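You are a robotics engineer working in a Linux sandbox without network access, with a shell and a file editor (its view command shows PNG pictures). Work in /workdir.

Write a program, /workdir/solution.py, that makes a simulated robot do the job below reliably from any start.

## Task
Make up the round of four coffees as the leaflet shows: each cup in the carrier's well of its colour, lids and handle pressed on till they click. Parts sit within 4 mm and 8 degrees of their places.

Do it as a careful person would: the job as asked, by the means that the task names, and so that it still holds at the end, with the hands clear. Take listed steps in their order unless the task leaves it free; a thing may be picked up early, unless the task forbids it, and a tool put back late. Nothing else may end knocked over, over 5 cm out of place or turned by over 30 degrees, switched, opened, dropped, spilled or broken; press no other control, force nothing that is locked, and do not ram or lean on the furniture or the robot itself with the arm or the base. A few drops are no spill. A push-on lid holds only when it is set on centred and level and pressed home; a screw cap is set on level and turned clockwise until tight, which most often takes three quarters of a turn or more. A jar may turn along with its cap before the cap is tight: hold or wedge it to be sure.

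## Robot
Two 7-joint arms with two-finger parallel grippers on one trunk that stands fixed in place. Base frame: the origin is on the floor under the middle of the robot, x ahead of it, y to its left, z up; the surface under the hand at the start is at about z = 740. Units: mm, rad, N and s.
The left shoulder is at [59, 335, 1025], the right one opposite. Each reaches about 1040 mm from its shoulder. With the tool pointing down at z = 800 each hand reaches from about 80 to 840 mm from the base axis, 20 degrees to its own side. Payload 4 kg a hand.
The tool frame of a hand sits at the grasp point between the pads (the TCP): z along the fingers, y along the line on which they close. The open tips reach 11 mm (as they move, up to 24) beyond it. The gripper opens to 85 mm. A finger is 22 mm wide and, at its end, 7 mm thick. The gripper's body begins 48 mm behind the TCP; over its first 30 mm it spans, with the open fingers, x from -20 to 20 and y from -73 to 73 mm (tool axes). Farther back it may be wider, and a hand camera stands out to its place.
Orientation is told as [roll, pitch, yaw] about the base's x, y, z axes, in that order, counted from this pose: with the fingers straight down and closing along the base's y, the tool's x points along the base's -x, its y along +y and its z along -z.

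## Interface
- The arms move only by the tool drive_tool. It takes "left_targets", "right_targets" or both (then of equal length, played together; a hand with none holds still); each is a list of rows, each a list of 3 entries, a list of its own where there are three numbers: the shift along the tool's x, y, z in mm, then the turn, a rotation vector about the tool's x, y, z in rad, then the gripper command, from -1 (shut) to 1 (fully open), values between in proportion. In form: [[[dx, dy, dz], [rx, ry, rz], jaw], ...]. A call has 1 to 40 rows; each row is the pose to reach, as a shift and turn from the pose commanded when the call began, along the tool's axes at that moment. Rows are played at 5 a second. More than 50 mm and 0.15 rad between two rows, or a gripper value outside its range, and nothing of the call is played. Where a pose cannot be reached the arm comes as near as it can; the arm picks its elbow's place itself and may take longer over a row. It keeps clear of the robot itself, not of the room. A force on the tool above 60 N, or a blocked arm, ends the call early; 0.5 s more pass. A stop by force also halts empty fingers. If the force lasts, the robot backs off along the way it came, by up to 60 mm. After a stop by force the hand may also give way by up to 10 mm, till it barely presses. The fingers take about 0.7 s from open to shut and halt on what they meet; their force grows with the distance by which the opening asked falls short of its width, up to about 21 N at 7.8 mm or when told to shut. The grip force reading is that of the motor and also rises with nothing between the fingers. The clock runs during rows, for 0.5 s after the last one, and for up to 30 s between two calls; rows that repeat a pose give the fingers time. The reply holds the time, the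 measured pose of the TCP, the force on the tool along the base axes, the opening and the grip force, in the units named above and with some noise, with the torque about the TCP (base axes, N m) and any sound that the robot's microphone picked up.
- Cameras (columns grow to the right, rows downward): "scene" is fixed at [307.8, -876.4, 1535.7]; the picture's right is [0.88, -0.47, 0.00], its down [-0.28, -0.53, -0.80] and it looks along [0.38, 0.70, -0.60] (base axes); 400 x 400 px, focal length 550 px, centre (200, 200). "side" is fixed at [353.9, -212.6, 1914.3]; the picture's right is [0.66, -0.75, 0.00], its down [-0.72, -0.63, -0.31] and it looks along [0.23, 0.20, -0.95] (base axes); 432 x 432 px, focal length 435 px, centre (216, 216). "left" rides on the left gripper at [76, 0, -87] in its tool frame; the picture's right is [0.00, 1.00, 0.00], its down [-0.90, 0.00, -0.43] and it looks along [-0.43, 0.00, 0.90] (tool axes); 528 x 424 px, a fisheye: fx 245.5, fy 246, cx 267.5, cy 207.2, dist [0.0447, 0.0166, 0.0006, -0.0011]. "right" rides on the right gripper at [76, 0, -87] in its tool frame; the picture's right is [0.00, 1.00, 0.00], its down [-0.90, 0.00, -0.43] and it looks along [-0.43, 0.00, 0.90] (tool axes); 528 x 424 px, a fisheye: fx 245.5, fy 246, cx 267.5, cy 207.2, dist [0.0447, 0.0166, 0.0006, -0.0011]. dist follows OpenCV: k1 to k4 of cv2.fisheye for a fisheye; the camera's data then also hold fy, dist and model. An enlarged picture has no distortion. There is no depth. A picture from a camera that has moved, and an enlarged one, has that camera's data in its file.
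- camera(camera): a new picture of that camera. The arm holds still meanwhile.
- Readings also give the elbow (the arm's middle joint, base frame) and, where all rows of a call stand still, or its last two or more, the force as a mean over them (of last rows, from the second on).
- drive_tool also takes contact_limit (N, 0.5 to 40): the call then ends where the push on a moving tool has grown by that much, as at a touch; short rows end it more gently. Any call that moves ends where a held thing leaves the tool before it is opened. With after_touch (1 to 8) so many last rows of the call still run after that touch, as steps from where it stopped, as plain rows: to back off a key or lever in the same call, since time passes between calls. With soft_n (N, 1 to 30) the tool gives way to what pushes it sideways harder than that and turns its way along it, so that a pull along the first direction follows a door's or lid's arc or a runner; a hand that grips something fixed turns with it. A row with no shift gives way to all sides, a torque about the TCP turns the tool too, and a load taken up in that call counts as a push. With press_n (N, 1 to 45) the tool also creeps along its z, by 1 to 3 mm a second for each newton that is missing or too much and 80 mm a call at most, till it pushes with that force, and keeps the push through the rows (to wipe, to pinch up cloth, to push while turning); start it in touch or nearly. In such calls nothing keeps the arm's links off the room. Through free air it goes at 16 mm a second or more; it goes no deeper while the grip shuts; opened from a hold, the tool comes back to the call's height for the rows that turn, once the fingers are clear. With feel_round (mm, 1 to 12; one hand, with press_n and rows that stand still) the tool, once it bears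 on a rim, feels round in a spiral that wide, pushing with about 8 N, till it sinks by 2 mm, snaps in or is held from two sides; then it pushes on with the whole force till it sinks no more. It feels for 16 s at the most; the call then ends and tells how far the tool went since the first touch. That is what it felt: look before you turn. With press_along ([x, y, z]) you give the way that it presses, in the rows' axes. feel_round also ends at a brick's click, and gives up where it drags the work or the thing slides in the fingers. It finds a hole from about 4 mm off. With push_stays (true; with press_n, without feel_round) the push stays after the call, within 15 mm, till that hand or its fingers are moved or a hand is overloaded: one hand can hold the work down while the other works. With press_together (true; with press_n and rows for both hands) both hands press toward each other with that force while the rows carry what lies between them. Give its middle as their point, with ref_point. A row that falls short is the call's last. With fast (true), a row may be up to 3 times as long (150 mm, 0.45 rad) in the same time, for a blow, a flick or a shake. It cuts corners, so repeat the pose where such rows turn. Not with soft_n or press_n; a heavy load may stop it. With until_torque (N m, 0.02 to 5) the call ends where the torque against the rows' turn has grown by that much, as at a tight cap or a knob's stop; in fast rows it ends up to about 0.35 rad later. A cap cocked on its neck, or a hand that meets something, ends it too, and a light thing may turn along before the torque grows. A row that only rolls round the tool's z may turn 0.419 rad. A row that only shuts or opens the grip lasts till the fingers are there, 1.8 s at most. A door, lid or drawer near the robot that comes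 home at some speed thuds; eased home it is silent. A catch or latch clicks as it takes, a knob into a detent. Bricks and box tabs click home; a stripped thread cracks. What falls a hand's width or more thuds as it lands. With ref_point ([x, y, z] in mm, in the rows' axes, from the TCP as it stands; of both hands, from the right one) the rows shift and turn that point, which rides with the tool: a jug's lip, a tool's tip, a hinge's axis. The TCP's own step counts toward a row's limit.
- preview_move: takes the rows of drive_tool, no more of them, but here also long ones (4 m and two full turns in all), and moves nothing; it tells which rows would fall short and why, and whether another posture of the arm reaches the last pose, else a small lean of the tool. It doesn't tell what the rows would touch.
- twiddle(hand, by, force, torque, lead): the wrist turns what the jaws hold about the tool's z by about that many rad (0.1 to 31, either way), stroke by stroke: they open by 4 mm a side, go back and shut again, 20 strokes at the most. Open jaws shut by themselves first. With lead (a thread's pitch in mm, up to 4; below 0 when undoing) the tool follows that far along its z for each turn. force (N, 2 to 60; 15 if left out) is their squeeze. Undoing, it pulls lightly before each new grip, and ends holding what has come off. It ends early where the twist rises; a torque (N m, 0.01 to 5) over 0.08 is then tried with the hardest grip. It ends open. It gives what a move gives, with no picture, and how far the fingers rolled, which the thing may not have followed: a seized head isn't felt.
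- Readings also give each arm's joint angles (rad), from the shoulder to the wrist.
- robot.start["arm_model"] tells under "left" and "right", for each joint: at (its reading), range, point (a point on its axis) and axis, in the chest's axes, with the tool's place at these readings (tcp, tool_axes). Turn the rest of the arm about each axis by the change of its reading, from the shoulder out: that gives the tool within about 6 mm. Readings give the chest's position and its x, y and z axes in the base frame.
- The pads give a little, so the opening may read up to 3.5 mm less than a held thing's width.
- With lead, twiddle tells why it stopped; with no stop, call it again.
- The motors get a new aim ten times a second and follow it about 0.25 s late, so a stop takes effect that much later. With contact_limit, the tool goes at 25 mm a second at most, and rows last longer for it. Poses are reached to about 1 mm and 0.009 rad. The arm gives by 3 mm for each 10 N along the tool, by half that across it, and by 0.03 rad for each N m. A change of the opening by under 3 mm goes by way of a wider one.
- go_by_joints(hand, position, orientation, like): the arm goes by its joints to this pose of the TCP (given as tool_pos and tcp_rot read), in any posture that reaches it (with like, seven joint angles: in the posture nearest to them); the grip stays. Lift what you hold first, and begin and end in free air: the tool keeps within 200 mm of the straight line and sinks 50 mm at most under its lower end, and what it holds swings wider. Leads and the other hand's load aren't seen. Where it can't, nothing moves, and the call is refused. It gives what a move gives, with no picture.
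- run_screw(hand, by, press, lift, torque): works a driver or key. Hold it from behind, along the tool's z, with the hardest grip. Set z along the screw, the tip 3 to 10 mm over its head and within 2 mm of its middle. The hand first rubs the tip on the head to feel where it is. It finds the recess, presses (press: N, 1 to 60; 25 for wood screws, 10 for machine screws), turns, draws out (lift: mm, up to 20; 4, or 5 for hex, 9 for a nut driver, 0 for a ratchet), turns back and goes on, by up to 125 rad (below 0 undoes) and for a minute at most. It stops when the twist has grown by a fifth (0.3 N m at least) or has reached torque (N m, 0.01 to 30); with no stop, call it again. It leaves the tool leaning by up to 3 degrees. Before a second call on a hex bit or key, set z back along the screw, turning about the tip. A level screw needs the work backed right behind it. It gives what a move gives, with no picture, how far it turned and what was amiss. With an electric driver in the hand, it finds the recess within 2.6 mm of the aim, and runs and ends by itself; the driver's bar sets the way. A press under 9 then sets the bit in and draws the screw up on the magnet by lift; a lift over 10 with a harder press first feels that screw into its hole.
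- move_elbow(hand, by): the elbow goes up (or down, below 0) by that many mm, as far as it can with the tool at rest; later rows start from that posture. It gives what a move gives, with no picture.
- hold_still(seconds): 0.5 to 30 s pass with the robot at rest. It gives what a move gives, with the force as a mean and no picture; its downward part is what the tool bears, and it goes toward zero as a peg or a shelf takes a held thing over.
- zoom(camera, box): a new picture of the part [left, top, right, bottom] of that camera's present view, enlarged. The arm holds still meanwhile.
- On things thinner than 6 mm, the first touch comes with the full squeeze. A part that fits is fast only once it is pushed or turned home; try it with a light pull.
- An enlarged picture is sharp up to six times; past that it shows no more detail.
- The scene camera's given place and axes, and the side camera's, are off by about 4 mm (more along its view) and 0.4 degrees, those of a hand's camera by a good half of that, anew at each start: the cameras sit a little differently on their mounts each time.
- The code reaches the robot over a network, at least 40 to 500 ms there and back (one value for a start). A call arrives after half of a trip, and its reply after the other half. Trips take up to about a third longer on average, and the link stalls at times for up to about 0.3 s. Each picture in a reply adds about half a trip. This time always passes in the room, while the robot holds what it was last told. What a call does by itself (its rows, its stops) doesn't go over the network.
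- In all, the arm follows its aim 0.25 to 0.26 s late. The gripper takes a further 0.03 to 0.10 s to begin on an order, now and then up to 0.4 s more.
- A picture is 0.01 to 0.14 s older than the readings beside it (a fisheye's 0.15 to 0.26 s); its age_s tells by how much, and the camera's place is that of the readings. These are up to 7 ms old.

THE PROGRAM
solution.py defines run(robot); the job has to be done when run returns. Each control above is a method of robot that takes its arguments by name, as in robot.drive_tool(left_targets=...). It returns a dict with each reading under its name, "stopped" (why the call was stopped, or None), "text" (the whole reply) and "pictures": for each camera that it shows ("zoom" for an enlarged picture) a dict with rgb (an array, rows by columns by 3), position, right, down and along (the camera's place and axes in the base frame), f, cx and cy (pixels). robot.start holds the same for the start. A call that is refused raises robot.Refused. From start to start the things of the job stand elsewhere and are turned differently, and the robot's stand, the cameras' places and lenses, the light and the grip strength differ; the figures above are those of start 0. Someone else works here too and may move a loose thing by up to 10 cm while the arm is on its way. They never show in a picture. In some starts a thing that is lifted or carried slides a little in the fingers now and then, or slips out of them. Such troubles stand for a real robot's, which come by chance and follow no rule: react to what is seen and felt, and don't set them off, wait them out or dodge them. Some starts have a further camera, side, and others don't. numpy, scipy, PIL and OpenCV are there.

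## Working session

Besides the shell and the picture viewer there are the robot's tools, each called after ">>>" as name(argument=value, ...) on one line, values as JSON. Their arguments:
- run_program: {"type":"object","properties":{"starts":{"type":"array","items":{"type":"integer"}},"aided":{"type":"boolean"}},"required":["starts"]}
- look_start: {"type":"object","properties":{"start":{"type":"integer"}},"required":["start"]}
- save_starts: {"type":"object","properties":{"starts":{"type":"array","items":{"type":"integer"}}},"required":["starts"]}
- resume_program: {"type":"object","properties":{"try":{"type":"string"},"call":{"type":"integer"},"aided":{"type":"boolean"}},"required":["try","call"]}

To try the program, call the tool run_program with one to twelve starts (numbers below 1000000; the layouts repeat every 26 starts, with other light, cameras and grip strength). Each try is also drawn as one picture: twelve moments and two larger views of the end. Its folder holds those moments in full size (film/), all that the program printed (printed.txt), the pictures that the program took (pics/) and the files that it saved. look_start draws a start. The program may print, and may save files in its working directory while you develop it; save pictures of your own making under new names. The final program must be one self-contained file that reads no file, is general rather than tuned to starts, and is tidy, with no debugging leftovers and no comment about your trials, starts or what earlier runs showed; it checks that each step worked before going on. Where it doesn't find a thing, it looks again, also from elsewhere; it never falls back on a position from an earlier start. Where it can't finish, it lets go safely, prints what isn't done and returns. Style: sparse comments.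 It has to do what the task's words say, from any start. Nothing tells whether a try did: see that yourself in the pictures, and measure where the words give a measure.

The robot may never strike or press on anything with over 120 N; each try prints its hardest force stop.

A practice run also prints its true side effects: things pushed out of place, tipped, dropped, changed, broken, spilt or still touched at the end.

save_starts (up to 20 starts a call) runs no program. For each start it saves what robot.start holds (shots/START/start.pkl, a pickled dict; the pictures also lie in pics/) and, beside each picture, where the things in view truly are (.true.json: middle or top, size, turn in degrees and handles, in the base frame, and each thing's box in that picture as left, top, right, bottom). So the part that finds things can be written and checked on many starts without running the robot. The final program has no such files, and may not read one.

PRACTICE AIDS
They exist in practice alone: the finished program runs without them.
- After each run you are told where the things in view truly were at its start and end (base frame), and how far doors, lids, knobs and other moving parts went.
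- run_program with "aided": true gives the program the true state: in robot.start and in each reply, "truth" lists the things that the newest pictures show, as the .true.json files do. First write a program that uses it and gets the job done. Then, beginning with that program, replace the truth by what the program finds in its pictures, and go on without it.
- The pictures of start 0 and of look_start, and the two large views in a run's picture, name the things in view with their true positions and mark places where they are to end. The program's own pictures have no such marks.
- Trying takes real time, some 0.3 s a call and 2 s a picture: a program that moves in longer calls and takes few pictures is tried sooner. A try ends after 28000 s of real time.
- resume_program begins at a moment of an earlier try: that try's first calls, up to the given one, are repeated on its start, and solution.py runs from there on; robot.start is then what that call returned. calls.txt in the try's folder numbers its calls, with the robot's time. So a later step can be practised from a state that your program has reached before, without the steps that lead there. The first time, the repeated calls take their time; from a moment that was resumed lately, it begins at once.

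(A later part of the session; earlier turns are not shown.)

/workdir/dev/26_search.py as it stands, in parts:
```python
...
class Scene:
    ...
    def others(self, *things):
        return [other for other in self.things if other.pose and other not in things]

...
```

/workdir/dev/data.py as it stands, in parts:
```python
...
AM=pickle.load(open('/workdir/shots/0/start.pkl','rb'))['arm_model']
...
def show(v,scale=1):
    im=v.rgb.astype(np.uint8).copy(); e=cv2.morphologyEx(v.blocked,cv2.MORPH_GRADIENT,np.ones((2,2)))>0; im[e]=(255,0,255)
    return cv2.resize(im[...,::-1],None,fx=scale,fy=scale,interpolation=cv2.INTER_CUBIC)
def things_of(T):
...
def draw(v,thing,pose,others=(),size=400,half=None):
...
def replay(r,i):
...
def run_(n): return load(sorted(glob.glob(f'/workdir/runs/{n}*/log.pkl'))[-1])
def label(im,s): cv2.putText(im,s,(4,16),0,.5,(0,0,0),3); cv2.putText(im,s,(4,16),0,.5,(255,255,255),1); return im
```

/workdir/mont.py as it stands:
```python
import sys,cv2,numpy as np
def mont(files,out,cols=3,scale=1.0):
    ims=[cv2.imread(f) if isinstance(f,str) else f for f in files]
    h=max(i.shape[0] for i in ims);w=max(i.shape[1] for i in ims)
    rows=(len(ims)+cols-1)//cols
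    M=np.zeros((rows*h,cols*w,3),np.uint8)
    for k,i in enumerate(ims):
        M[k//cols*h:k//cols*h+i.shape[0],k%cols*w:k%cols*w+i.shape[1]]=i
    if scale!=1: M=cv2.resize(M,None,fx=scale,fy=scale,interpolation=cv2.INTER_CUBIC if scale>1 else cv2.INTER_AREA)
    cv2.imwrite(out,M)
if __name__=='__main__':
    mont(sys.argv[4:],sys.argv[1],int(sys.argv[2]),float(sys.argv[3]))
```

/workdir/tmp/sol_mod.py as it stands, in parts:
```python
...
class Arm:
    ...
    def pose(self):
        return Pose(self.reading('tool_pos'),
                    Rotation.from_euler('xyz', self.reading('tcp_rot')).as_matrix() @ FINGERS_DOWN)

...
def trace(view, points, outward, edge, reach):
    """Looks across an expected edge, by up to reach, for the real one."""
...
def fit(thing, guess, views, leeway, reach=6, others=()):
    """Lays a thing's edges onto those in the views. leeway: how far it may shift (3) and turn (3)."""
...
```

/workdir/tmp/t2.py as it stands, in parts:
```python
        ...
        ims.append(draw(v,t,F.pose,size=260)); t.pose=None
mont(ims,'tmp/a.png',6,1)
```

```bash
cd /workdir && cat > tr.sh <<'E'
# usage: tr.sh RUN from to  (call numbers)
awk -v a=${2:-0} -v b=${3:-99999} '{n=substr($1,2)+0} n>=a && n<=b' /workdir/runs/$1/trace.txt | sed -e 's/the force on the tool changed by as much as was asked.*heard/touch heard/' -e 's/  */ /g' -e 's/ true tilt/ tt/' -e 's/stopped: stopped in row/row/' -e 's/heard: None//' -e 's/drive_tool//' | cut -c1-${W:-150}
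E
grep -n "==\|SETBACK" runs/013_start2/trace.txt | cut -c1-100 | head -24; sh tr.sh 013_start2 0 9999 | sed -n '/== cover/,$p' | grep -v "measure True.*\(lid\|handle\)" | head -120
```

```text
26:[8 18s] == serve red cup cpu 7
41:[24 48s]   SETBACK the red cup is not where it was
42:[26 52s] == serve red cup cpu 9
99:[85 147s] == serve green cup cpu 16
128:[120 200s] == serve blue cup cpu 18
157:[155 251s] == serve yellow cup cpu 20
184:[189 304s] == cover lid cpu 23
211:[228 370s] == cover lid cpu 25
236:[264 426s] == cover lid cpu 27
264:[298 477s] == cover lid cpu 29
288:[331 527s] == stand_handle cpu 31
293:[338 539s]   SETBACK the right hand met something on its way down
294:[340 542s] == stand_handle cpu 31
299:[346 550s]   SETBACK the right hand met something on its way down
300:[348 553s] == stand_handle cpu 31
305:[354 561s]   SETBACK the right hand met something on its way down
306:[356 564s] == stand_handle cpu 31
311:[362 572s]   SETBACK the right hand met something on its way down
312:[364 575s] == stand_handle cpu 32
317:[370 582s]   SETBACK the right hand met something on its way down
318:[372 586s] == stand_handle cpu 32
323:[378 593s]   SETBACK the right hand met something on its way down
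324:[380 596s] == stand_handle cpu 32
329:[386 604s]   SETBACK the right hand met something on its way down
[189 304s] == cover lid cpu 23
[191 311s] at left (330 520 1080) yaw (-163) tilt (0) j567 (0.00 1.40 0.32) model (0.00 1.39 0.30)
[193 315s] at right (785 -326 851) yaw (180) tilt (9) j567 (-0.01 1.22 -0.00) model (-0.00 1.21 -0.01)
[195 317s] pic 39 right
[199 325s] pic 40 right
[203 331s] jaw 0 -> 57.6 grip 43.4 (786.5 -325.5 761.8) F (0.3 -0.5 -0.6)
[206 335s] pic 41 right
[206 335s] hold sup 0.93/78 (-3.0 -0.2 22.3) open 57.6 lid (787.9 -325.1 841.6) tilt 2.8 ERR (-0.1 -0.1 -1.4) tt 0 yaw 104.0
[209 342s] at right (596 22 858) yaw (-146) tilt (11) j567 (0.10 0.88 -0.06) model (-0.00 0.88 -0.00)
[211 343s] pic 42 right
[211 343s] hold sup 0.62/77 (-5.4 -0.3 24.6) open 57.6 lid (596.4 22.6 841.4) tilt 3.3 ERR (-2.6 -1.4 -3.6)!! tt 3 yaw 137.0
[211 343s] measure True sup 0.77/215 carrier (597.2 7.1 755.5) tilt 0.0 yaw -89.6 ERR (-0.8 0.1 0.5) tt 0 yaw -90.0
[211 343s] measure True sup 0.83/144 red cup (643.0 53.5 773.5) tilt 0.0 ERR (-1.0 -0.5 -0.5) tt 0 yaw -17.0
[214 347s] at right (645 54 860) yaw (-146) tilt (8) j567 (0.09 1.17 -0.03) model (-0.00 1.17 0.00)
[217 351s] pic 43 right
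[217 351s] hold sup 0.54/78 (-5.4 -0.3 24.6) open 57.6 lid (643.9 53.0 816.0) tilt 0.3 ERR (-3.1 -1.0 -4.0)!! tt 1 yaw 137.0
[217 351s] measure True sup 0.70/198 carrier (597.3 7.0 755.5) tilt 0.0 yaw -89.7 ERR (-0.7 -0.0 0.5) tt 0 yaw -90.0
[223 360s]  row 7 (right hand): touch  (645.2 54.3 822.4) F (0.9 0.0 1.1) open 57.6
[223 360s] brought (2.8)
[224 362s]  row 9 (right hand): touch  (645.7 55.7 820.0) F (0.2 -0.1 2.8) open 57.6
[226 367s]  row 11 (right hand): touch heard: snap (646.4 55.3 817.5) F (-1.9 -1.2 4.2) open 57.6
[227 368s] pressed True (646.4 55.3 817.5) F (-1.4 -1.5 3.3)
[228 370s] jaw 70.0 -> 69.9 grip 0.1 (646.2 55.3 817.5) F (-0.1 0.0 0.0)
[228 370s] == cover lid cpu 25
[231 377s] at right (740 -130 852) yaw (124) tilt (9) j567 (-0.11 1.40 -1.27) model (-0.15 1.43 -1.36)
[233 378s] pic 44 right
[237 386s] pic 45 right
[241 392s] jaw 0 -> 57.4 grip 43.0 (740.9 -129.7 762.0) F (-0.1 -0.3 0.1)
[244 396s] pic 46 right
[244 396s] hold sup 0.95/78 (-2.9 0.1 22.9) open 57.4 lid (740.6 -131.4 841.0) tilt 6.0 ERR (-0.4 -0.4 -1.0) tt 0 yaw 175.0
[247 402s] at right (497 75 858) yaw (158) tilt (15) j567 (0.09 0.94 -1.28) model (-0.29 0.99 -1.43)
[249 404s] pic 47 right
[249 404s] hold sup 0.83/76 (-2.7 0.0 22.8) open 57.4 lid (500.2 74.4 841.6) tilt 3.7 ERR (0.2 0.4 -1.4) tt 6 yaw -151.0
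[249 404s] measure True sup 0.85/342 carrier (597.4 7.1 755.5) tilt 0.0 yaw -89.9 ERR (-0.6 0.1 0.5) tt 0 yaw -90.0
[249 404s] measure True sup 0.77/144 blue cup (550.3 52.7 773.5) tilt 0.0 ERR (-0.7 -0.3 -0.5) tt 0 yaw -143.0
[252 408s] at right (549 54 858) yaw (158) tilt (11) j567 (0.04 1.02 -1.14) model (-0.21 1.05 -1.25)
[255 412s] pic 48 right
[255 412s] hold sup 0.69/77 (-2.5 -0.1 22.6) open 57.4 lid (550.7 52.5 814.8) tilt 0.1 ERR (-0.3 0.5 -1.2) tt 3 yaw -151.0
[255 412s] measure True sup 0.66/306 carrier (597.0 7.2 755.5) tilt 0.0 yaw -89.4 ERR (-1.0 0.2 0.5) tt 0 yaw -90.0
[261 420s]  row 7 (right hand): touch  (548.5 54.0 818.6) F (1.1 0.2 0.9) open 57.4
[261 420s] brought (1.4)
[262 423s]  row 7 (right hand): touch heard: snap (548.6 54.1 816.9) F (-0.7 0.6 0.8) open 57.4
[263 424s] pressed True (548.6 54.1 816.9) F (0.1 -0.5 0.8)
[264 426s] jaw 70.0 -> 69.9 grip 0.1 (548.6 54.1 816.6) F (0.5 0.4 0.1)
[264 426s] == cover lid cpu 27
[267 431s] at right (612 -187 850) yaw (112) tilt (0) j567 (-0.23 1.06 -1.26) model (0.00 1.04 -1.44)
[269 433s] pic 49 right
[273 441s] pic 50 right
[279 449s] jaw 0 -> 57.3 grip 43.6 (612.4 -187.4 761.4) F (-0.5 0.8 2.6)
[282 452s] pic 51 right
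[282 452s] hold sup 0.82/74 (-0.9 -0.0 22.7) open 57.3 lid (612.3 -187.0 840.9) tilt 2.7 ERR (0.3 1.0 -1.1) tt 1 yaw 140.0
[285 458s] at right (612 8 858) yaw (124) tilt (3) j567 (-0.18 1.28 -1.45) model (-0.05 1.28 -1.57)
[287 459s] pic 52 right
[287 459s] hold sup 0.66/46 (-1.0 -0.5 23.1) open 57.3 lid (612.6 8.2 841.7) tilt 0.9 ERR (-0.4 1.2 -1.3) tt 3 yaw 152.0
[287 459s] measure True sup 0.78/256 carrier (597.8 7.1 755.5) tilt 0.0 yaw -89.8 ERR (-0.2 0.1 0.5) tt 0 yaw -90.0
[287 459s] measure False sup 0.48/95 handle (445.4 -177.8 748.0) tilt 90.0 ERR (0.4 4.2 0.0)!! tt 90 yaw -22.0
[287 459s] measure False sup 0.45/95 handle (448.5 -181.5 748.0) tilt 90.0 ERR (3.5 0.5 0.0)!! tt 90 yaw -22.0
[287 459s] measure False sup 0.22/88 handle (491.5 -92.6 748.0) tilt 90.0 ERR (46.5 89.4 0.0)!! tt 90 yaw -22.0
[287 459s] find handle False 
[287 459s] measure True sup 0.75/131 green cup (643.3 -38.5 773.5) tilt 0.0 ERR (-0.7 0.5 -0.5) tt 0 yaw 95.0
[289 462s] at right (643 -38 858) yaw (124) tilt (4) j567 (-0.17 1.29 -1.37) model (-0.07 1.29 -1.50)
[292 466s] pic 53 right
[292 466s] hold sup 0.75/74 (-1.3 0.0 23.1) open 57.3 lid (642.5 -38.4 814.3) tilt 0.8 ERR (-0.5 0.6 -1.7) tt 3 yaw 152.0
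[292 466s] measure True sup 0.69/236 carrier (598.0 7.2 755.5) tilt 0.0 yaw -89.3 ERR (-0.0 0.2 0.5) tt 0 yaw -90.0
[295 471s]  row 7 (right hand): touch  (644.5 -37.6 817.7) F (0.2 0.6 1.3) open 57.3
[295 471s] brought (0.0)
[296 474s]  row 8 (right hand): touch heard: snap (644.3 -37.9 816.0) F (-1.6 -0.1 1.4) open 57.3
[297 475s] pressed True (644.4 -37.8 816.0) F (0.4 0.1 2.0)
[298 477s] jaw 70.0 -> 69.7 grip 0.0 (644.5 -37.8 815.1) F (-0.5 0.4 -0.3)
[298 477s] == cover lid cpu 29
[301 482s] at right (530 -361 850) yaw (124) tilt (0) j567 (-0.17 0.83 -0.76) model (0.00 0.83 -0.93)
[303 484s] pic 54 right
[307 491s] pic 55 right
[310 496s] jaw 0 -> 57.7 grip 43.8 (530.7 -361.3 760.2) F (0.9 0.0 -0.5)
[313 500s] pic 56 right
[313 500s] hold sup 0.97/68 (-1.3 -0.0 21.2) open 57.7 lid (529.9 -360.0 841.2) tilt 1.9 ERR (-0.1 0.0 -0.8) tt 1 yaw -2.0
[316 506s] at right (502 -18 856) yaw (158) tilt (2) j567 (-0.04 0.95 -0.98) model (-0.03 0.96 -1.04)
[318 508s] pic 57 right
[318 508s] hold sup 0.93/70 (-0.8 -0.1 20.3) open 57.3 lid (501.3 -17.9 842.4) tilt 1.4 ERR (-0.7 0.1 -0.6) tt 2 yaw 27.0
[318 508s] measure True sup 0.79/334 carrier (597.1 6.7 755.5) tilt 0.0 yaw -89.8 ERR (-0.9 -0.3 0.5) tt 0 yaw -90.0
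[318 508s] measure True sup 0.87/129 yellow cup (551.8 -38.9 773.5) tilt 0.0 ERR (-0.2 0.1 -0.5) tt 0 yaw 134.0
[320 510s] at right (552 -39 855) yaw (158) tilt (1) j567 (-0.06 1.02 -0.88) model (-0.01 1.05 -0.94)
[323 514s] pic 58 right
[323 514s] hold sup 0.92/70 (-0.7 -0.1 20.2) open 57.3 lid (551.9 -39.0 814.1) tilt 0.3 ERR (-0.1 0.0 -0.9) tt 1 yaw 27.0
[323 514s] measure True sup 0.66/309 carrier (597.4 7.0 755.5) tilt 0.0 yaw -89.6 ERR (-0.6 0.0 0.5) tt 0 yaw -90.0
[328 522s]  row 7 (right hand): touch  (553.3 -38.6 815.8) F (0.6 0.0 1.1) open 57.3
[328 522s] brought (1.0)
[329 524s]  row 7 (right hand): touch heard: snap (553.3 -38.6 814.2) F (-0.4 -0.7 1.7) open 57.3
[330 525s] pressed True (553.3 -38.6 814.2) F (-0.3 -0.4 0.5)
[331 527s] jaw 70.0 -> 69.8 grip 0.0 (552.8 -39.3 814.0) F (0.4 0.4 0.0)
[331 527s] == stand_handle cpu 31
[334 533s] at right (437 -199 855) yaw (68) tilt (32) j567 (-1.17 0.56 -0.84) model (1.21 0.57 -0.82)
[336 534s] pic 59 right
[338 539s]  row 9 (right hand): touch  (436.3 -199.5 822.9) F (0.6 -0.8 1.1) open 57.2
[338 539s] SETBACK the right hand met something on its way down
[340 542s] == stand_handle cpu 31
[342 544s] at right (437 -199 858) yaw (68) tilt (32) j567 (-1.17 0.56 -0.85) model (1.19 0.57 -0.84)
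[344 545s] pic 60 right
[346 550s]  row 9 (right hand): touch  (437.8 -198.5 823.0) F (-0.7 -0.2 1.7) open 57.2
[346 550s] SETBACK the right hand met something on its way down
[348 553s] == stand_handle cpu 31
[350 554s] at right (437 -199 858) yaw (68) tilt (32) j567 (-1.16 0.57 -0.84) model (1.19 0.57 -0.84)
[352 556s] pic 61 right
[354 561s]  row 9 (right hand): touch  (437.3 -199.1 822.7) F (0.3 -0.4 1.1) open 57.2
[354 561s] SETBACK the right hand met something on its way down
[356 564s] == stand_handle cpu 31
[358 566s] at right (437 -199 858) yaw (68) tilt (32) j567 (-1.16 0.57 -0.85) model (1.19 0.57 -0.84)
[360 567s] pic 62 right
[362 572s]  row 9 (right hand): touch  (437.3 -199.4 822.9) F (-0.3 0.1 1.3) open 57.2
[362 572s] SETBACK the right hand met something on its way down
[364 575s] == stand_handle cpu 32
[366 576s] at right (438 -199 858) yaw (68) tilt (32) j567 (-1.19 0.56 -0.82) model (1.19 0.57 -0.84)
[368 578s] pic 63 right
[370 582s]  row 9 (right hand): touch  (438.1 -198.2 822.7) F (-1.2 -0.1 1.2) open 57.2
[370 582s] SETBACK the right hand met something on its way down
[372 586s] == stand_handle cpu 32
[374 587s] at right (438 -199 858) yaw (68) tilt (32) j567 (-1.16 0.56 -0.85) model (1.19 0.57 -0.84)
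[376 589s] pic 64 right
[378 593s]  row 9 (right hand): touch  (437.9 -198.4 822.8) F (-0.8 0.7 1.6) open 57.2
[378 593s] SETBACK the right hand met something on its way down
```

```bash
cd /workdir && sh tr.sh 013_start2 8 30 | grep -v "lid\|handle" | head -30; echo; sh tr.sh 013_start0 0 9999 | sed -n '/== stand_handle/,$p' | head -36; echo; sh tr.sh 013_start5 0 9999 | sed -n '/== serve green/,$p' | grep -v "measure.*\(lid\|handle\|cup\)" | head -48
```

```text
[8 18s] pic 0 right
[8 18s] measure True sup 0.92/668 carrier (596.3 7.3 755.5) tilt 0.0 yaw -89.9 ERR (-1.7 0.3 0.5) tt 0 yaw -90.0
[8 18s] find carrier True (596.3 7.3 740.0)
[8 18s] measure False sup 0.50/122 red cup (475.0 150.0 767.0) tilt 0.0 ERR (-4.0 2.0 0.0)!! tt 0 yaw -17.0
[8 18s] measure True sup 0.52/145 red cup (482.9 156.4 761.3) tilt 0.0 ERR (3.9 8.4 -5.7)!! tt 0 yaw -17.0
[8 18s] find red cup True (482.9 156.4 788.3)
[8 18s] measure True sup 0.59/147 green cup (745.5 107.8 762.1) tilt 0.0 ERR (1.5 6.8 -4.9)!! tt 0 yaw 105.0
[8 18s] find green cup True (745.5 107.8 789.1)
[8 18s] measure True sup 0.69/134 blue cup (443.3 7.8 745.2) tilt 0.0 ERR (6.3 -8.2 -21.8)!! tt 0 yaw -154.0
[8 18s] find blue cup True (443.3 7.8 772.2)
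[8 18s] measure True sup 0.63/142 yellow cup (513.9 411.0 747.6) tilt 0.0 ERR (7.9 12.0 -19.4)!! tt 0 yaw 178.0
[8 18s] find yellow cup True (513.9 411.0 774.6)
[8 18s] == serve red cup cpu 7
[10 28s] at right (582 27 943) yaw (127) tilt (6) j567 (-0.08 1.43 -1.50) model (-0.10 1.44 -1.60)
[12 30s] pic 1 right
[12 30s] measure True sup 0.87/723 carrier (597.0 7.4 755.5) tilt 0.0 yaw -89.7 ERR (-1.0 0.4 0.5) tt 0 yaw -90.0
[14 35s] at right (565 -51 861) yaw (-119) tilt (20) j567 (0.21 0.58 0.48) model (0.38 0.61 0.96)
[16 37s] pic 2 right
[16 37s] measure True sup 0.91/701 carrier (596.8 6.3 755.5) tilt 0.0 yaw -89.7 ERR (-1.2 -0.7 0.5) tt 0 yaw -90.0
[18 41s] at right (608 -14 866) yaw (-62) tilt (0) j567 (0.51 1.31 1.27) model (-0.00 1.25 1.54)
[20 42s] pic 3 right
[20 42s] measure True sup 0.90/668 carrier (597.2 6.3 755.5) tilt 0.0 yaw -89.7 ERR (-0.8 -0.7 0.5) tt 0 yaw -90.0
[20 42s] tuned right (0.5 -0.3 1.1) (0.0023 -0.0013 0.0005) table (740.0) carrier (597.2 6.7 755.5) tilt 0.0 yaw -89.7 ERR (-0.8 -0.3 0.5) tt 0 yaw -9
[22 47s] at right (483 156 847) yaw (-90) tilt (9) j567 (0.36 1.05 0.54) model (0.12 1.03 0.82)
[24 48s] pic 4 right
[24 48s] measure False sup 0.39/119 red cup (482.9 156.4 761.3) tilt 0.0 ERR (3.9 8.4 -5.7)!! tt 0 yaw -17.0
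[24 48s] find red cup False 
[24 48s] SETBACK the red cup is not where it was
[26 52s] == serve red cup cpu 9
[28 57s] at right (330 -520 1080) yaw (163) tilt (0) j567 (-0.01 1.40 0.32) model (0.00 1.39 0.30)

[344 458s] == stand_handle cpu 31
[347 463s] at right (421 -155 1027) yaw (-154) tilt (14) j567 (0.13 0.95 -0.12) model (-0.00 0.94 -0.00)
[349 464s] pic 63 right
[349 464s] measure True sup 0.84/154 handle (488.1 -195.5 748.0) tilt 90.0 ERR (0.1 0.5 0.0) tt 90 yaw 17.0
[349 464s] find handle True (469.9 -137.8 748.0)
[351 469s] at right (494 -215 855) yaw (108) tilt (32) j567 (-0.24 0.97 -1.11) model (0.60 1.07 -0.81)
[353 470s] pic 64 right
[353 470s] measure True sup 0.77/134 handle (487.6 -195.5 748.0) tilt 90.0 ERR (-0.4 0.5 0.0) tt 90 yaw 17.0
[353 470s] measure True sup 0.77/320 carrier (672.2 2.8 755.5) tilt 0.0 yaw -91.3 ERR (-0.8 1.8 0.5) tt 0 yaw -91.0
[357 477s] pic 65 right
[357 477s] measure True sup 0.82/107 handle (487.9 -195.0 748.0) tilt 90.0 ERR (-0.1 1.0 0.0) tt 90 yaw 17.0
[360 481s] jaw 0 -> 16.0 grip 21.2 (494.0 -214.1 768.1) F (-0.6 -0.2 1.4)
[363 484s] pic 66 right
[363 484s] hold sup 0.94/69 (-57.5 0.1 60.6) open 16.0 handle (489.4 -195.3 843.8) tilt 90.0 ERR (-0.6 1.7 -0.2) tt 90 yaw 17.0
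[365 488s] at right (620 58 916) yaw (134) tilt (58) j567 (0.82 1.53 -1.91) model (-0.97 1.60 -1.94)
[367 490s] pic 67 right
[367 490s] hold sup 0.89/47 (-56.9 -0.2 62.1) open 16.0 handle (635.1 43.7 895.2) tilt 0.2 ERR (1.1 -1.3 -1.8) tt 0 yaw 44.0
[367 490s] measure False sup 0.81/21 carrier (672.2 2.8 755.5) tilt 0.0 yaw -91.3 ERR (-0.8 1.8 0.5) tt 0 yaw -91.0
[367 490s] find carrier False 
[367 490s] SETBACK the carrier is not where it was
[368 491s] == stand_handle cpu 32
[370 495s] at right (509 -87 1005) yaw (-151) tilt (14) j567 (0.42 1.02 -0.34) model (-0.00 0.95 -0.00)
[372 496s] pic 68 right
[372 496s] hold sup 0.93/72 (-56.9 -0.1 61.0) open 16.0 handle (510.9 -86.4 977.6) tilt 43.6 ERR (-0.1 -0.4 -1.4) tt 44 yaw 119.0
[372 496s] measure True sup 0.86/348 carrier (672.0 1.7 755.5) tilt 0.0 yaw -91.4 ERR (-1.0 0.7 0.5) tt 0 yaw -91.0
[372 496s] find carrier True (672.0 1.7 740.0)
[374 500s] at right (619 57 916) yaw (134) tilt (58) j567 (0.74 1.52 -1.88) model (-0.97 1.59 -1.94)
[376 502s] pic 69 right
[376 502s] hold sup 0.89/48 (-56.5 -0.1 62.6) open 16.0 handle (635.4 40.8 895.0) tilt 0.4 ERR (1.4 -1.2 -2.0) tt 1 yaw 44.0
[376 502s] measure True sup 0.68/22 carrier (672.4 1.3 755.5) tilt 0.0 yaw -91.2 ERR (-0.6 0.3 0.5) tt 0 yaw -91.0
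[378 504s] at right (657 17 917) yaw (134) tilt (57) j567 (0.75 1.40 -1.87) model (-0.98 1.50 -1.93)
[381 508s] pic 70 right
[381 508s] hold sup 0.87/63 (-57.3 -0.0 60.7) open 16.0 handle (671.0 2.7 834.2) tilt 1.1 ERR (0.0 -0.3 -1.8) tt 1 yaw 44.0
[381 508s] measure False sup 0.58/19 carrier (672.4 1.3 755.5) tilt 0.0 yaw -91.2 ERR (-0.6 0.3 0.5) tt 0 yaw -91.0
[381 508s] find carrier False 
[381 508s] SETBACK the carrier is not where it was

[77 122s] == serve green cup cpu 17
[79 126s] at right (330 -520 1080) yaw (163) tilt (0) j567 (0.08 1.38 0.24) model (0.00 1.39 0.30)
[81 132s] at left (550 -76 943) yaw (52) tilt (6) j567 (0.24 1.46 1.45) model (-0.10 1.44 1.60)
[83 133s] pic 15 left
[83 133s] measure True sup 0.58/644 carrier (535.5 -95.4 755.5) tilt 0.0 yaw -13.9 ERR (1.5 -0.4 0.5) tt 0 yaw -14.0
[85 138s] at left (471 -80 861) yaw (166) tilt (20) j567 (0.03 0.58 -0.65) model (0.38 0.61 -0.95)
[87 139s] pic 16 left
[87 139s] measure False sup 0.37/597 carrier (535.5 -95.4 755.5) tilt 0.0 yaw -13.9 ERR (1.5 -0.4 0.5) tt 0 yaw -14.0
[87 139s] measure False sup 0.39/607 carrier (531.5 -95.4 755.5) tilt 0.0 yaw -17.4 ERR (-2.5 -0.4 0.5)!! tt 0 yaw -14.0
[87 139s] measure False sup 0.38/637 carrier (527.5 -111.4 755.5) tilt 0.0 yaw -2.5 ERR (-6.5 -16.4 0.5)!! tt 0 yaw -14.0
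[87 139s] measure False sup 0.39/636 carrier (547.5 -91.4 755.5) tilt 0.0 yaw -24.8 ERR (13.5 3.6 0.5)!! tt 0 yaw -14.0
[87 139s] measure False sup 0.06/604 carrier (559.5 -103.4 755.5) tilt 0.0 yaw -24.8 ERR (25.5 -8.4 0.5)!! tt 0 yaw -14.0
[87 139s] measure False sup 0.39/634 carrier (535.5 -79.4 755.5) tilt 0.0 yaw -17.4 ERR (1.5 15.6 0.5)!! tt 0 yaw -14.0
[87 139s] find carrier False 
[87 139s] SETBACK the carrier is not where it was
[88 142s] == serve green cup cpu 19
[90 146s] at left (330 520 1080) yaw (-163) tilt (0) j567 (-0.03 1.40 0.36) model (-0.00 1.39 0.30)
[92 150s] at right (486 -120 1027) yaw (-154) tilt (14) j567 (0.53 1.09 -0.44) model (0.00 0.98 0.00)
[94 151s] pic 17 right
[94 151s] measure True sup 0.89/647 carrier (535.1 -94.7 755.5) tilt 0.0 yaw -13.8 ERR (1.1 0.3 0.5) tt 0 yaw -14.0
[94 151s] find carrier True (535.1 -94.7 740.0)
[96 155s] at right (330 -520 1080) yaw (163) tilt (0) j567 (0.11 1.41 0.19) model (0.00 1.39 0.30)
[98 161s] at left (550 -76 943) yaw (52) tilt (6) j567 (-0.22 1.45 1.66) model (-0.10 1.45 1.60)
[100 163s] pic 18 left
[100 163s] measure True sup 0.57/641 carrier (535.5 -95.1 755.5) tilt 0.0 yaw -13.9 ERR (1.5 -0.1 0.5) tt 0 yaw -14.0
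[102 166s] at left (514 -33 861) yaw (109) tilt (20) j567 (-0.61 0.67 1.15) model (-0.38 0.61 0.95)
[104 168s] pic 19 left
[104 168s] measure False sup 0.41/584 carrier (535.5 -95.1 755.5) tilt 0.0 yaw -13.9 ERR (1.5 -0.1 0.5) tt 0 yaw -14.0
[104 168s] measure False sup 0.42/611 carrier (531.5 -95.1 755.5) tilt 0.0 yaw -9.9 ERR (-2.5 -0.1 0.5)!! tt 0 yaw -14.0
[104 168s] measure False sup 0.38/623 carrier (547.5 -91.1 755.5) tilt 0.0 yaw -17.4 ERR (13.5 3.9 0.5)!! tt 0 yaw -14.0
[104 168s] measure False sup 0.08/600 carrier (531.5 -123.1 755.5) tilt 0.0 yaw -17.4 ERR (-2.5 -28.1 0.5)!! tt 0 yaw -14.0
[104 168s] measure False sup 0.12/618 carrier (559.5 -103.1 755.5) tilt 0.0 yaw -24.8 ERR (25.5 -8.1 0.5)!! tt 0 yaw -14.0
[104 168s] measure False sup 0.25/575 carrier (515.5 -119.1 755.5) tilt 0.0 yaw 14.9 ERR (-18.5 -24.1 0.5)!! tt 0 yaw -14.0
[104 168s] measure False sup 0.07/594 carrier (527.5 -75.1 755.5) tilt 0.0 yaw 7.4 ERR (-6.5 19.9 0.5)!! tt 0 yaw -14.0
[104 168s] find carrier False 
[104 168s] SETBACK the carrier is not where it was
[105 170s] == serve green cup cpu 21
[107 174s] at left (330 520 1080) yaw (-163) tilt (0) j567 (-0.05 1.40 0.40) model (-0.00 1.39 0.30)
[109 178s] at right (486 -120 1027) yaw (-153) tilt (14) j567 (0.52 1.07 -0.44) model (-0.00 0.98 -0.00)
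[111 180s] pic 20 right
[111 180s] measure True sup 0.90/646 carrier (535.1 -95.0 755.5) tilt 0.0 yaw -13.8 ERR (1.1 0.0 0.5) tt 0 yaw -14.0
[111 180s] find carrier True (535.1 -95.0 740.0)
[113 184s] at right (330 -520 1080) yaw (163) tilt (0) j567 (0.13 1.40 0.17) model (0.00 1.39 0.30)
[115 190s] at left (550 -76 943) yaw (52) tilt (6) j567 (-0.33 1.46 1.72) model (-0.10 1.45 1.60)
[117 191s] pic 21 left
[117 191s] measure True sup 0.52/641 carrier (535.2 -95.0 755.5) tilt 0.0 yaw -14.0 ERR (1.2 0.0 0.5) tt 0 yaw -14.0
[119 196s] at left (471 -79 861) yaw (166) tilt (20) j567 (-0.66 0.69 -0.09) model (0.38 0.61 -0.95)
[121 198s] pic 22 left
```

```bash
cd /workdir && export PYTHONPATH=dev:$PYTHONPATH OMP_NUM_THREADS=1 OPENBLAS_NUM_THREADS=1 && sh tr.sh 013_start5 125 9999 | grep -v "measure\|find " | W=330 head -24 | cut -c1-330; grep preview runs/013_start5/trace.txt | head -3; cat > tmp/v.py <<'E'
from data import *
r=run_('013_start5'); r0=run_('013_start0'); ims=[]
for i in (15,16):
    sc,a,v=replay(r,i); ims.append(show(v)); print(v.white)
sc,a,v=replay(r,16); f=fit(sc.carrier,sc.carrier.pose,[v],sc.carrier.leeway,6,sc.others(sc.carrier)); ims.append(draw(v,sc.carrier,f.pose,sc.others(sc.carrier),424))
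for i in (66,67,70):
    sc,a,v=replay(r0,i); ims.append(show(v))
mont(ims,'tmp/a.png',3)
E
python3 tmp/v.py
```

```text
[126 209s] at right (486 -120 1027) yaw (-153) tilt (14) j567 (0.54 1.08 -0.46) model (0.00 0.98 0.00)
[128 210s] pic 23 right
[130 215s] at right (330 -520 1080) yaw (163) tilt (0) j567 (0.15 1.40 0.15) model (0.00 1.39 0.30)
[132 221s] SETBACK the left arm fell short
[133 222s] == serve green cup cpu 25
[134 222s] preview: left hand would fall short: row 3, 4, 5, 6, 7, 8, 9, 10, 11, 12, 13, 14, 15, 16, 17, 18, 19, 20, 21, 22, 23, 24, 25, 26, 27, 28, 2
[135 222s] preview: left hand would fall short: row 2, 3, 4, 5, 6, 7, 8, 9, 10, 11, 12, 13, 14, 15, 16, 17, 18, 19, 20, 21, 22, 23, 24, 25, 26, 27, 28
[136 222s] preview: left hand would fall short: row 17, 18, 19, 20, 21, 22, 23, 24, 25, 26, 27, 28, 29 (row 17: joint 1 at its end (1 is at the should
[137 222s] preview: left hand would fall short: row 2, 3, 4, 5, 6, 7, 8, 9, 10, 11, 12, 13, 14, 15, 16, 17, 18, 19, 20, 21, 22, 23, 24, 25, 26, 27, 28
[138 222s] preview: left hand would fall short: row 15, 16, 17, 18, 19, 20, 21, 22, 23, 24, 25, 26, 27, 28, 29 (row 15: joint 1 at its end (1 is at th
[138 222s] SETBACK the left hand finds no free way
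[139 224s] == serve green cup cpu 25
[140 224s] preview: left hand would fall short: row 3, 4, 5, 6, 7, 8, 9, 10, 11, 12, 13, 14, 15, 16, 17, 18, 19, 20, 21, 22, 23, 24, 25, 26, 27, 28, 2
[141 224s] preview: left hand would fall short: row 2, 3, 4, 5, 6, 7, 8, 9, 10, 11, 12, 13, 14, 15, 16, 17, 18, 19, 20, 21, 22, 23, 24, 25, 26, 27, 28
[142 224s] preview: left hand would fall short: row 17, 18, 19, 20, 21, 22, 23, 24, 25, 26, 27, 28, 29 (row 17: joint 1 at its end (1 is at the should
[143 224s] preview: left hand would fall short: row 2, 3, 4, 5, 6, 7, 8, 9, 10, 11, 12, 13, 14, 15, 16, 17, 18, 19, 20, 21, 22, 23, 24, 25, 26, 27, 28
[144 224s] preview: left hand would fall short: row 15, 16, 17, 18, 19, 20, 21, 22, 23, 24, 25, 26, 27, 28, 29 (row 15: joint 1 at its end (1 is at th
[144 224s] SETBACK the left hand finds no free way
[145 227s] == serve green cup cpu 25
[146 227s] preview: left hand would fall short: row 3, 4, 5, 6, 7, 8, 9, 10, 11, 12, 13, 14, 15, 16, 17, 18, 19, 20, 21, 22, 23, 24, 25, 26, 27, 28, 2
[147 227s] preview: left hand would fall short: row 2, 3, 4, 5, 6, 7, 8, 9, 10, 11, 12, 13, 14, 15, 16, 17, 18, 19, 20, 21, 22, 23, 24, 25, 26, 27, 28
[148 227s] preview: left hand would fall short: row 17, 18, 19, 20, 21, 22, 23, 24, 25, 26, 27, 28, 29 (row 17: joint 1 at its end (1 is at the should
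[149 227s] preview: left hand would fall short: row 2, 3, 4, 5, 6, 7, 8, 9, 10, 11, 12, 13, 14, 15, 16, 17, 18, 19, 20, 21, 22, 23, 24, 25, 26, 27, 28
[150 227s] preview: left hand would fall short: row 15, 16, 17, 18, 19, 20, 21, 22, 23, 24, 25, 26, 27, 28, 29 (row 15: joint 1 at its end (1 is at th
[134 222s]     preview: left hand would fall short: row 3, 4, 5, 6, 7, 8, 9, 10, 11, 12, 13, 14, 15, 16, 17, 18, 19, 20, 21, 22, 23, 24, 25, 26, 27, 28, 29 (row 3: joint 1 at its end (1 is at the shoulder); short by 5.0 mm and 0.017 rad; another posture of the arm reaches the last po
[135 222s]     preview: left hand would fall short: row 2, 3, 4, 5, 6, 7, 8, 9, 10, 11, 12, 13, 14, 15, 16, 17, 18, 19, 20, 21, 22, 23, 24, 25, 26, 27, 28, 29 (row 2: joint 1 at its end (1 is at the shoulder); short by 7.0 mm and 0.017 rad; another posture of the arm reaches the last
[136 222s]     preview: left hand would fall short: row 17, 18, 19, 20, 21, 22, 23, 24, 25, 26, 27, 28, 29 (row 17: joint 1 at its end (1 is at the shoulder); short by 5.0 mm and 0.017 rad; another posture of the arm reaches the last pose)
[180.53 164.03 145.65]
[187.   170.   151.44]
```

View /workdir/tmp/a.png

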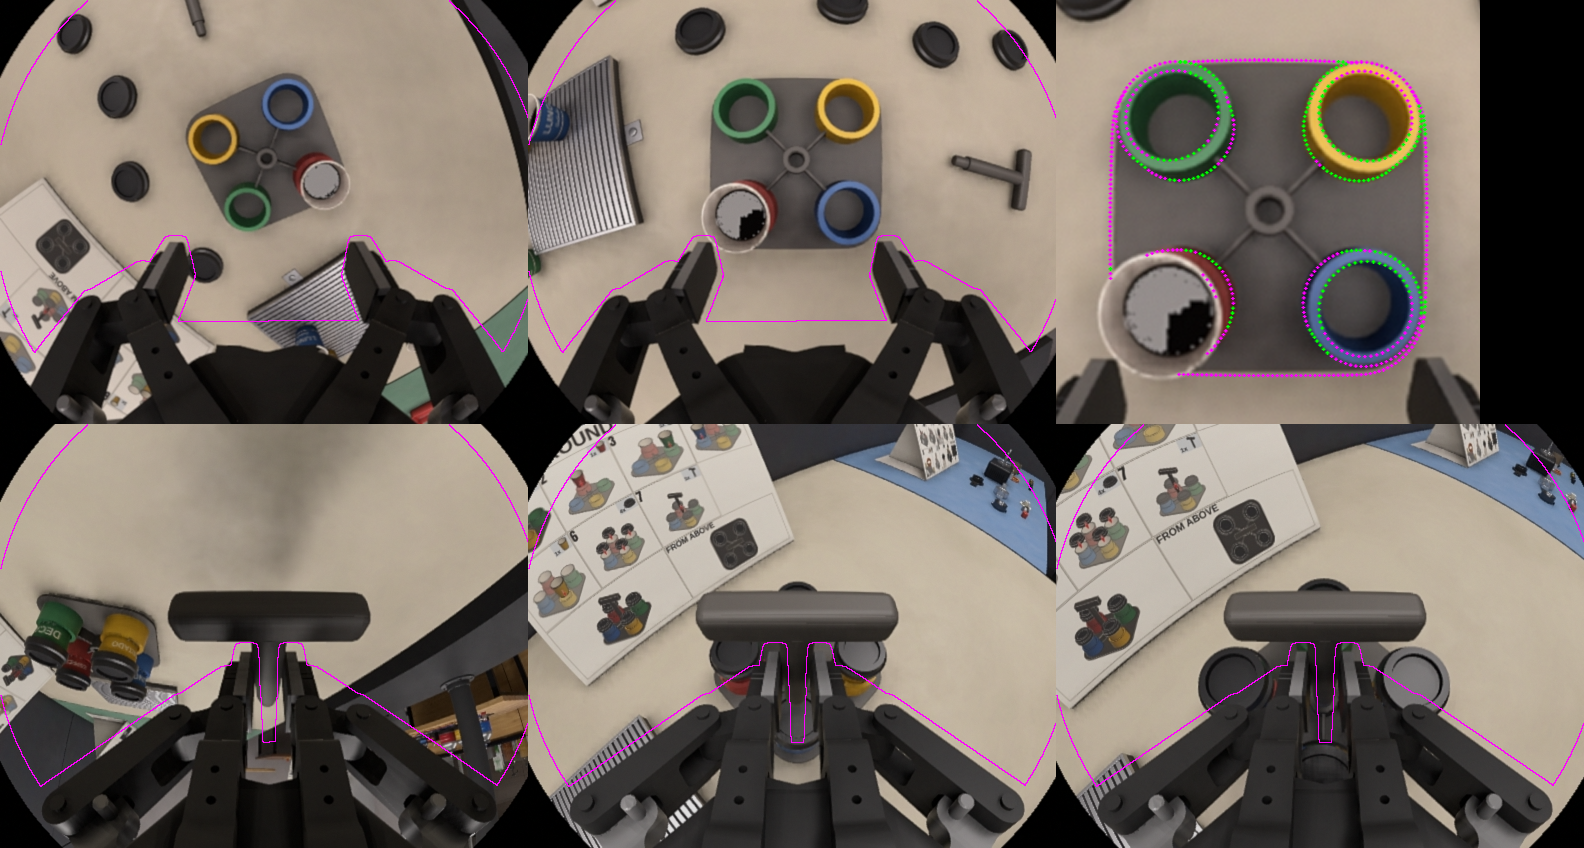

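```bash
cd /workdir && export PYTHONPATH=dev:$PYTHONPATH OMP_NUM_THREADS=1 OPENBLAS_NUM_THREADS=1 && python3 - <<'E'
from data import *
for n,step in (('013_start5',1),('013_start0',5)):
  r=run_(n)
  for i,l in list(enumerate(r.log))[(14 if step==1 else 0)::step]:
    s=l['state']; print(i,l['cam'][0],np.array(s[l['cam']+'_tool_pos']).round(),np.array(s['left_joint angles']),np.array(s['right_joint angles']))
print({k:np.array(v) for k,v in AM['left'].items() if k in('at','axis','point')})
E
```

```text
14 r [499. -42. 852.] [-0.33  0.04  0.31  1.7  -0.02  1.4   0.34] [ 0.05  0.81 -0.87  1.65  0.78  0.89 -0.46]
15 l [550. -75. 945.] [ 0.49  0.92 -0.43  0.81  0.24  1.45  1.45] [-1.49  0.1  -0.94  1.7   0.08  1.38  0.24]
16 l [473. -79. 865.] [ 1.09  0.66  0.31  1.64  0.03  0.58 -0.65] [-1.49  0.1  -0.94  1.7   0.08  1.38  0.24]
17 r [ 490. -121. 1028.] [ 0.21  0.03  0.87  1.72 -0.03  1.4   0.36] [-0.3   0.46 -1.1   1.63  0.53  1.09 -0.44]
18 l [550. -75. 943.] [ 0.7   0.88  0.15  0.83 -0.22  1.45  1.66] [-1.54  0.13 -1.04  1.68  0.11  1.41  0.19]
19 l [514. -32. 860.] [ 0.7   0.66  0.22  1.64 -0.6   0.67  1.15] [-1.54  0.13 -1.04  1.68  0.11  1.41  0.19]
20 r [ 486. -123. 1026.] [ 0.48  0.06  1.17  1.72 -0.05  1.4   0.4 ] [-0.32  0.45 -1.11  1.65  0.52  1.07 -0.44]
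21 l [550. -74. 940.] [ 0.74  0.88  0.29  0.84 -0.33  1.45  1.72] [-1.56  0.14 -1.07  1.68  0.13  1.4   0.17]
22 l [470. -79. 861.] [ 1.42  0.8   0.89  1.66 -0.66  0.69 -0.09] [-1.56  0.14 -1.07  1.68  0.13  1.4   0.17]
23 r [ 488. -120. 1026.] [ 1.66 -0.04  2.29  1.72  0.04  1.39  0.32] [-0.31  0.46 -1.12  1.64  0.54  1.08 -0.46]
0 r [ 565. -285. 1026.] [-0.59  0.04  0.02  1.7  -0.    1.39  0.32] [-0.38  0.4  -0.68  1.55  0.33  1.04 -0.27]
5 l [654.  40. 943.] [ 0.28  0.97 -0.43  0.69  0.27  1.49  1.2 ] [-1.04  0.07 -0.45  1.68  0.03  1.4   0.28]
10 l [800. 215. 888.] [ 0.02  1.06 -0.19  0.67 -0.03  1.19  0.7 ] [-1.04  0.07 -0.45  1.68  0.03  1.4   0.28]
15 l [609. 140. 853.] [ 0.75  0.76  0.49  1.51 -0.12  0.77 -0.92] [-1.04  0.07 -0.45  1.68  0.03  1.4   0.28]
20 r [626. -49. 861.] [-0.09  0.04  0.56  1.71 -0.02  1.39  0.35] [-0.02  0.88 -0.79  1.47  0.76  0.74 -0.23]
25 r [672. -79. 890.] [-0.09  0.04  0.56  1.71 -0.02  1.39  0.35] [ 0.05  0.99 -0.82  1.04  0.72  1.19 -0.2 ]
30 r [501.  33. 799.] [-0.09  0.04  0.56  1.71 -0.02  1.39  0.35] [ 0.4   0.95 -0.57  1.34  0.55  1.01 -1.46]
35 r [626.  48. 852.] [-0.09  0.04  0.56  1.71 -0.02  1.39  0.35] [ 0.44  1.14 -0.56  0.66  0.5   1.43 -1.18]
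40 l [624. -44. 835.] [ 0.58  1.08 -0.01  0.73  0.01  1.32  1.01] [-1.14  0.09 -0.6   1.67  0.06  1.41  0.24]
45 r [ 908. -271.  856.] [-0.05  0.03  0.6   1.72 -0.02  1.4   0.35] [-0.2   1.23 -0.71  0.68  0.55  0.79  0.22]
50 r [ 749. -402.  857.] [-0.05  0.03  0.6   1.72 -0.02  1.4   0.35] [-0.24  1.18 -0.62  0.56  0.58  1.49  0.52]
55 r [ 771. -178.  855.] [-0.05  0.03  0.6   1.72 -0.02  1.4   0.35] [ 0.19  1.15 -0.29  0.56  0.39  1.35 -0.95]
60 r [ 639. -220.  858.] [-0.05  0.03  0.59  1.72 -0.02  1.4   0.35] [-0.14  0.94 -0.72  1.2   0.61  1.21  0.41]
65 r [ 494. -214.  772.] [-0.05  0.03  0.59  1.72 -0.02  1.4   0.35] [-0.37  0.92 -0.45  1.71 -0.24  0.79 -1.04]
70 r [657.  17. 855.] [-0.05  0.03  0.59  1.72 -0.02  1.4   0.35] [ 1.    1.23  0.28  0.82  0.75  1.33 -1.96]
75 r [658.  18. 855.] [-0.05  0.03  0.59  1.72 -0.02  1.4   0.35] [ 1.03  1.27  0.41  0.76  0.62  1.35 -1.91]
80 r [656.  18. 854.] [-0.05  0.03  0.59  1.72 -0.02  1.4   0.35] [ 1.08  1.26  0.53  0.82  0.52  1.28 -1.87]
85 r [619.  56. 917.] [-0.05  0.03  0.59  1.72 -0.02  1.4   0.35] [ 1.17  1.22  0.63  0.73  0.41  1.42 -1.77]
{'at': array([-0.21,  0.46, -0.68,  1.53,  0.3 ,  1.25,  2.63]), 'point': array([[  60. ,  330. , -128.4],
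       [  58.9,  335.3,    0. ],
       [ 149.5,  360.8,  188.2],
       [ 239. ,  374.4,  378.3],
       [ 408.6,  271.1,  314.9],
       [ 496.1,  221.3,  281.8],
       [ 496.1,  221. ,  114.3]]), 'axis': array([[ 0.  ,  0.  , -1.  ],
       [-0.2 ,  0.98,  0.  ],
       [ 0.44,  0.09,  0.89],
       [ 0.39,  0.88, -0.28],
       [ 0.83, -0.47, -0.31],
       [ 0.49,  0.87, -0.  ],
       [ 0.  , -0.  , -1.  ]])}
```

```bash
cd /workdir && export PYTHONPATH=dev:$PYTHONPATH OMP_NUM_THREADS=1 OPENBLAS_NUM_THREADS=1 && cat > tmp/v.py <<'E'
from data import *
r=run_('013_start2'); r0=run_('013_start0'); ims=[]
for rr,i in ((r,40),(r,41),(r,42),(r,43),(r,46),(r,56),(r,57),(r,58),(r0,45),(r0,47),(r0,48),(r0,49)):
    sc,a,v=replay(rr,i); t=min([o for o in things_of(v.truth) if isinstance(o,Lid)],key=lambda o:np.linalg.norm(o.pose.p-a.pose.p))
    f=fit(t,t.pose,[v],(1,1,1,0,0,0),3,[])
    ims.append(label(draw(v,t,f.pose,[],size=380),f'{i} {f.support:.2f} {(f.pose.p-t.pose.p)@a.pose.R}'))
mont(ims,'tmp/a.png',4)
E
python3 tmp/v.py; grep "hold.*lid\|brought\|snap" runs/013_start0/trace.txt | tail -22 | sed 's/  */ /g; s/the force on.*heard//' | cut -c1-150
```

```text
[170 230s] brought (1.3)
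[209 280s] brought (0.2)
[232 312s] hold sup 1.00/51 (-7.4 0.1 23.8) open 57.1 lid (915.2 -268.1 839.8) tilt 0.1 ERR (0.2 -0.1 -0.2) true tilt 0 yaw 106.0
[236 317s] hold sup 0.63/51 (-7.0 0.1 23.6) open 57.1 lid (698.8 -4.1 842.2) tilt 0.1 ERR (-0.2 -0.1 0.2) true tilt 1 yaw 151.0
[241 323s] hold sup 0.84/51 (-7.1 0.0 23.7) open 57.1 lid (719.1 47.7 813.7) tilt 0.5 ERR (0.1 0.7 -0.3) true tilt 1 yaw 151.0
[247 329s] brought (1.2)
[248 332s] drive_tool stopped: stopped in row 9 (right hand): : snap (718.5 40.3 816.3) F (0.3 -0.6 0.1) open 57.1
[267 356s] hold sup 0.99/73 (-0.3 -0.2 21.4) open 57.7 lid (748.6 -401.9 843.8) tilt 1.4 ERR (-0.4 0.1 -1.2) true tilt 0 yaw -131.0
[271 361s] hold sup 1.00/71 (-0.6 -0.3 21.7) open 57.7 lid (603.3 -95.6 845.2) tilt 1.0 ERR (-0.7 -0.6 -0.8) true tilt 1 yaw -97.0
[276 366s] hold sup 0.98/73 (-0.1 0.1 21.4) open 57.7 lid (622.1 -44.3 816.8) tilt 1.6 ERR (0.1 -0.3 -1.2) true tilt 2 yaw -97.0
[279 371s] brought (0.7)
[280 373s] drive_tool stopped: None heard: snap (626.3 -44.4 803.7) F (0.5 -1.5 15.0) open 56.6
[299 399s] hold sup 0.98/78 (-3.7 -0.0 22.4) open 57.4 lid (771.5 -177.6 840.5) tilt 4.6 ERR (0.5 0.4 -1.5) true tilt 0 yaw -179.0
[304 404s] hold sup 0.69/61 (-3.4 0.0 22.4) open 57.4 lid (666.4 -26.3 842.4) tilt 1.5 ERR (0.4 -0.3 -0.6) true tilt 5 yaw -168.0
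[309 409s] hold sup 0.64/87 (-5.8 -0.0 23.9) open 57.4 lid (715.4 -46.3 813.0) tilt 6.3 ERR (-0.6 0.7 -3.0) true tilt 3 yaw -168.0
[311 413s] brought (-1.6)
[312 415s] drive_tool stopped: None heard: snap (716.9 -45.5 804.8) F (-1.3 -0.9 11.8) open 57.2
[329 439s] hold sup 0.99/73 (-1.8 -0.1 22.1) open 57.1 lid (637.8 -221.0 844.3) tilt 1.7 ERR (-0.2 -1.0 -0.7) true tilt 0 yaw -33.0
[334 444s] hold sup 0.86/57 (-1.7 0.0 22.3) open 57.1 lid (615.9 -5.8 842.5) tilt 0.8 ERR (-0.1 0.2 -1.5) true tilt 2 yaw -10.0
[339 450s] hold sup 0.76/73 (-2.0 -0.2 22.6) open 57.1 lid (626.9 48.5 815.1) tilt 0.9 ERR (-0.1 -0.5 -1.9) true tilt 2 yaw -11.0
[341 453s] brought (-0.1)
[342 456s] drive_tool stopped: None heard: snap (628.7 51.7 807.7) F (-1.8 -0.6 17.5) open 56.4
```

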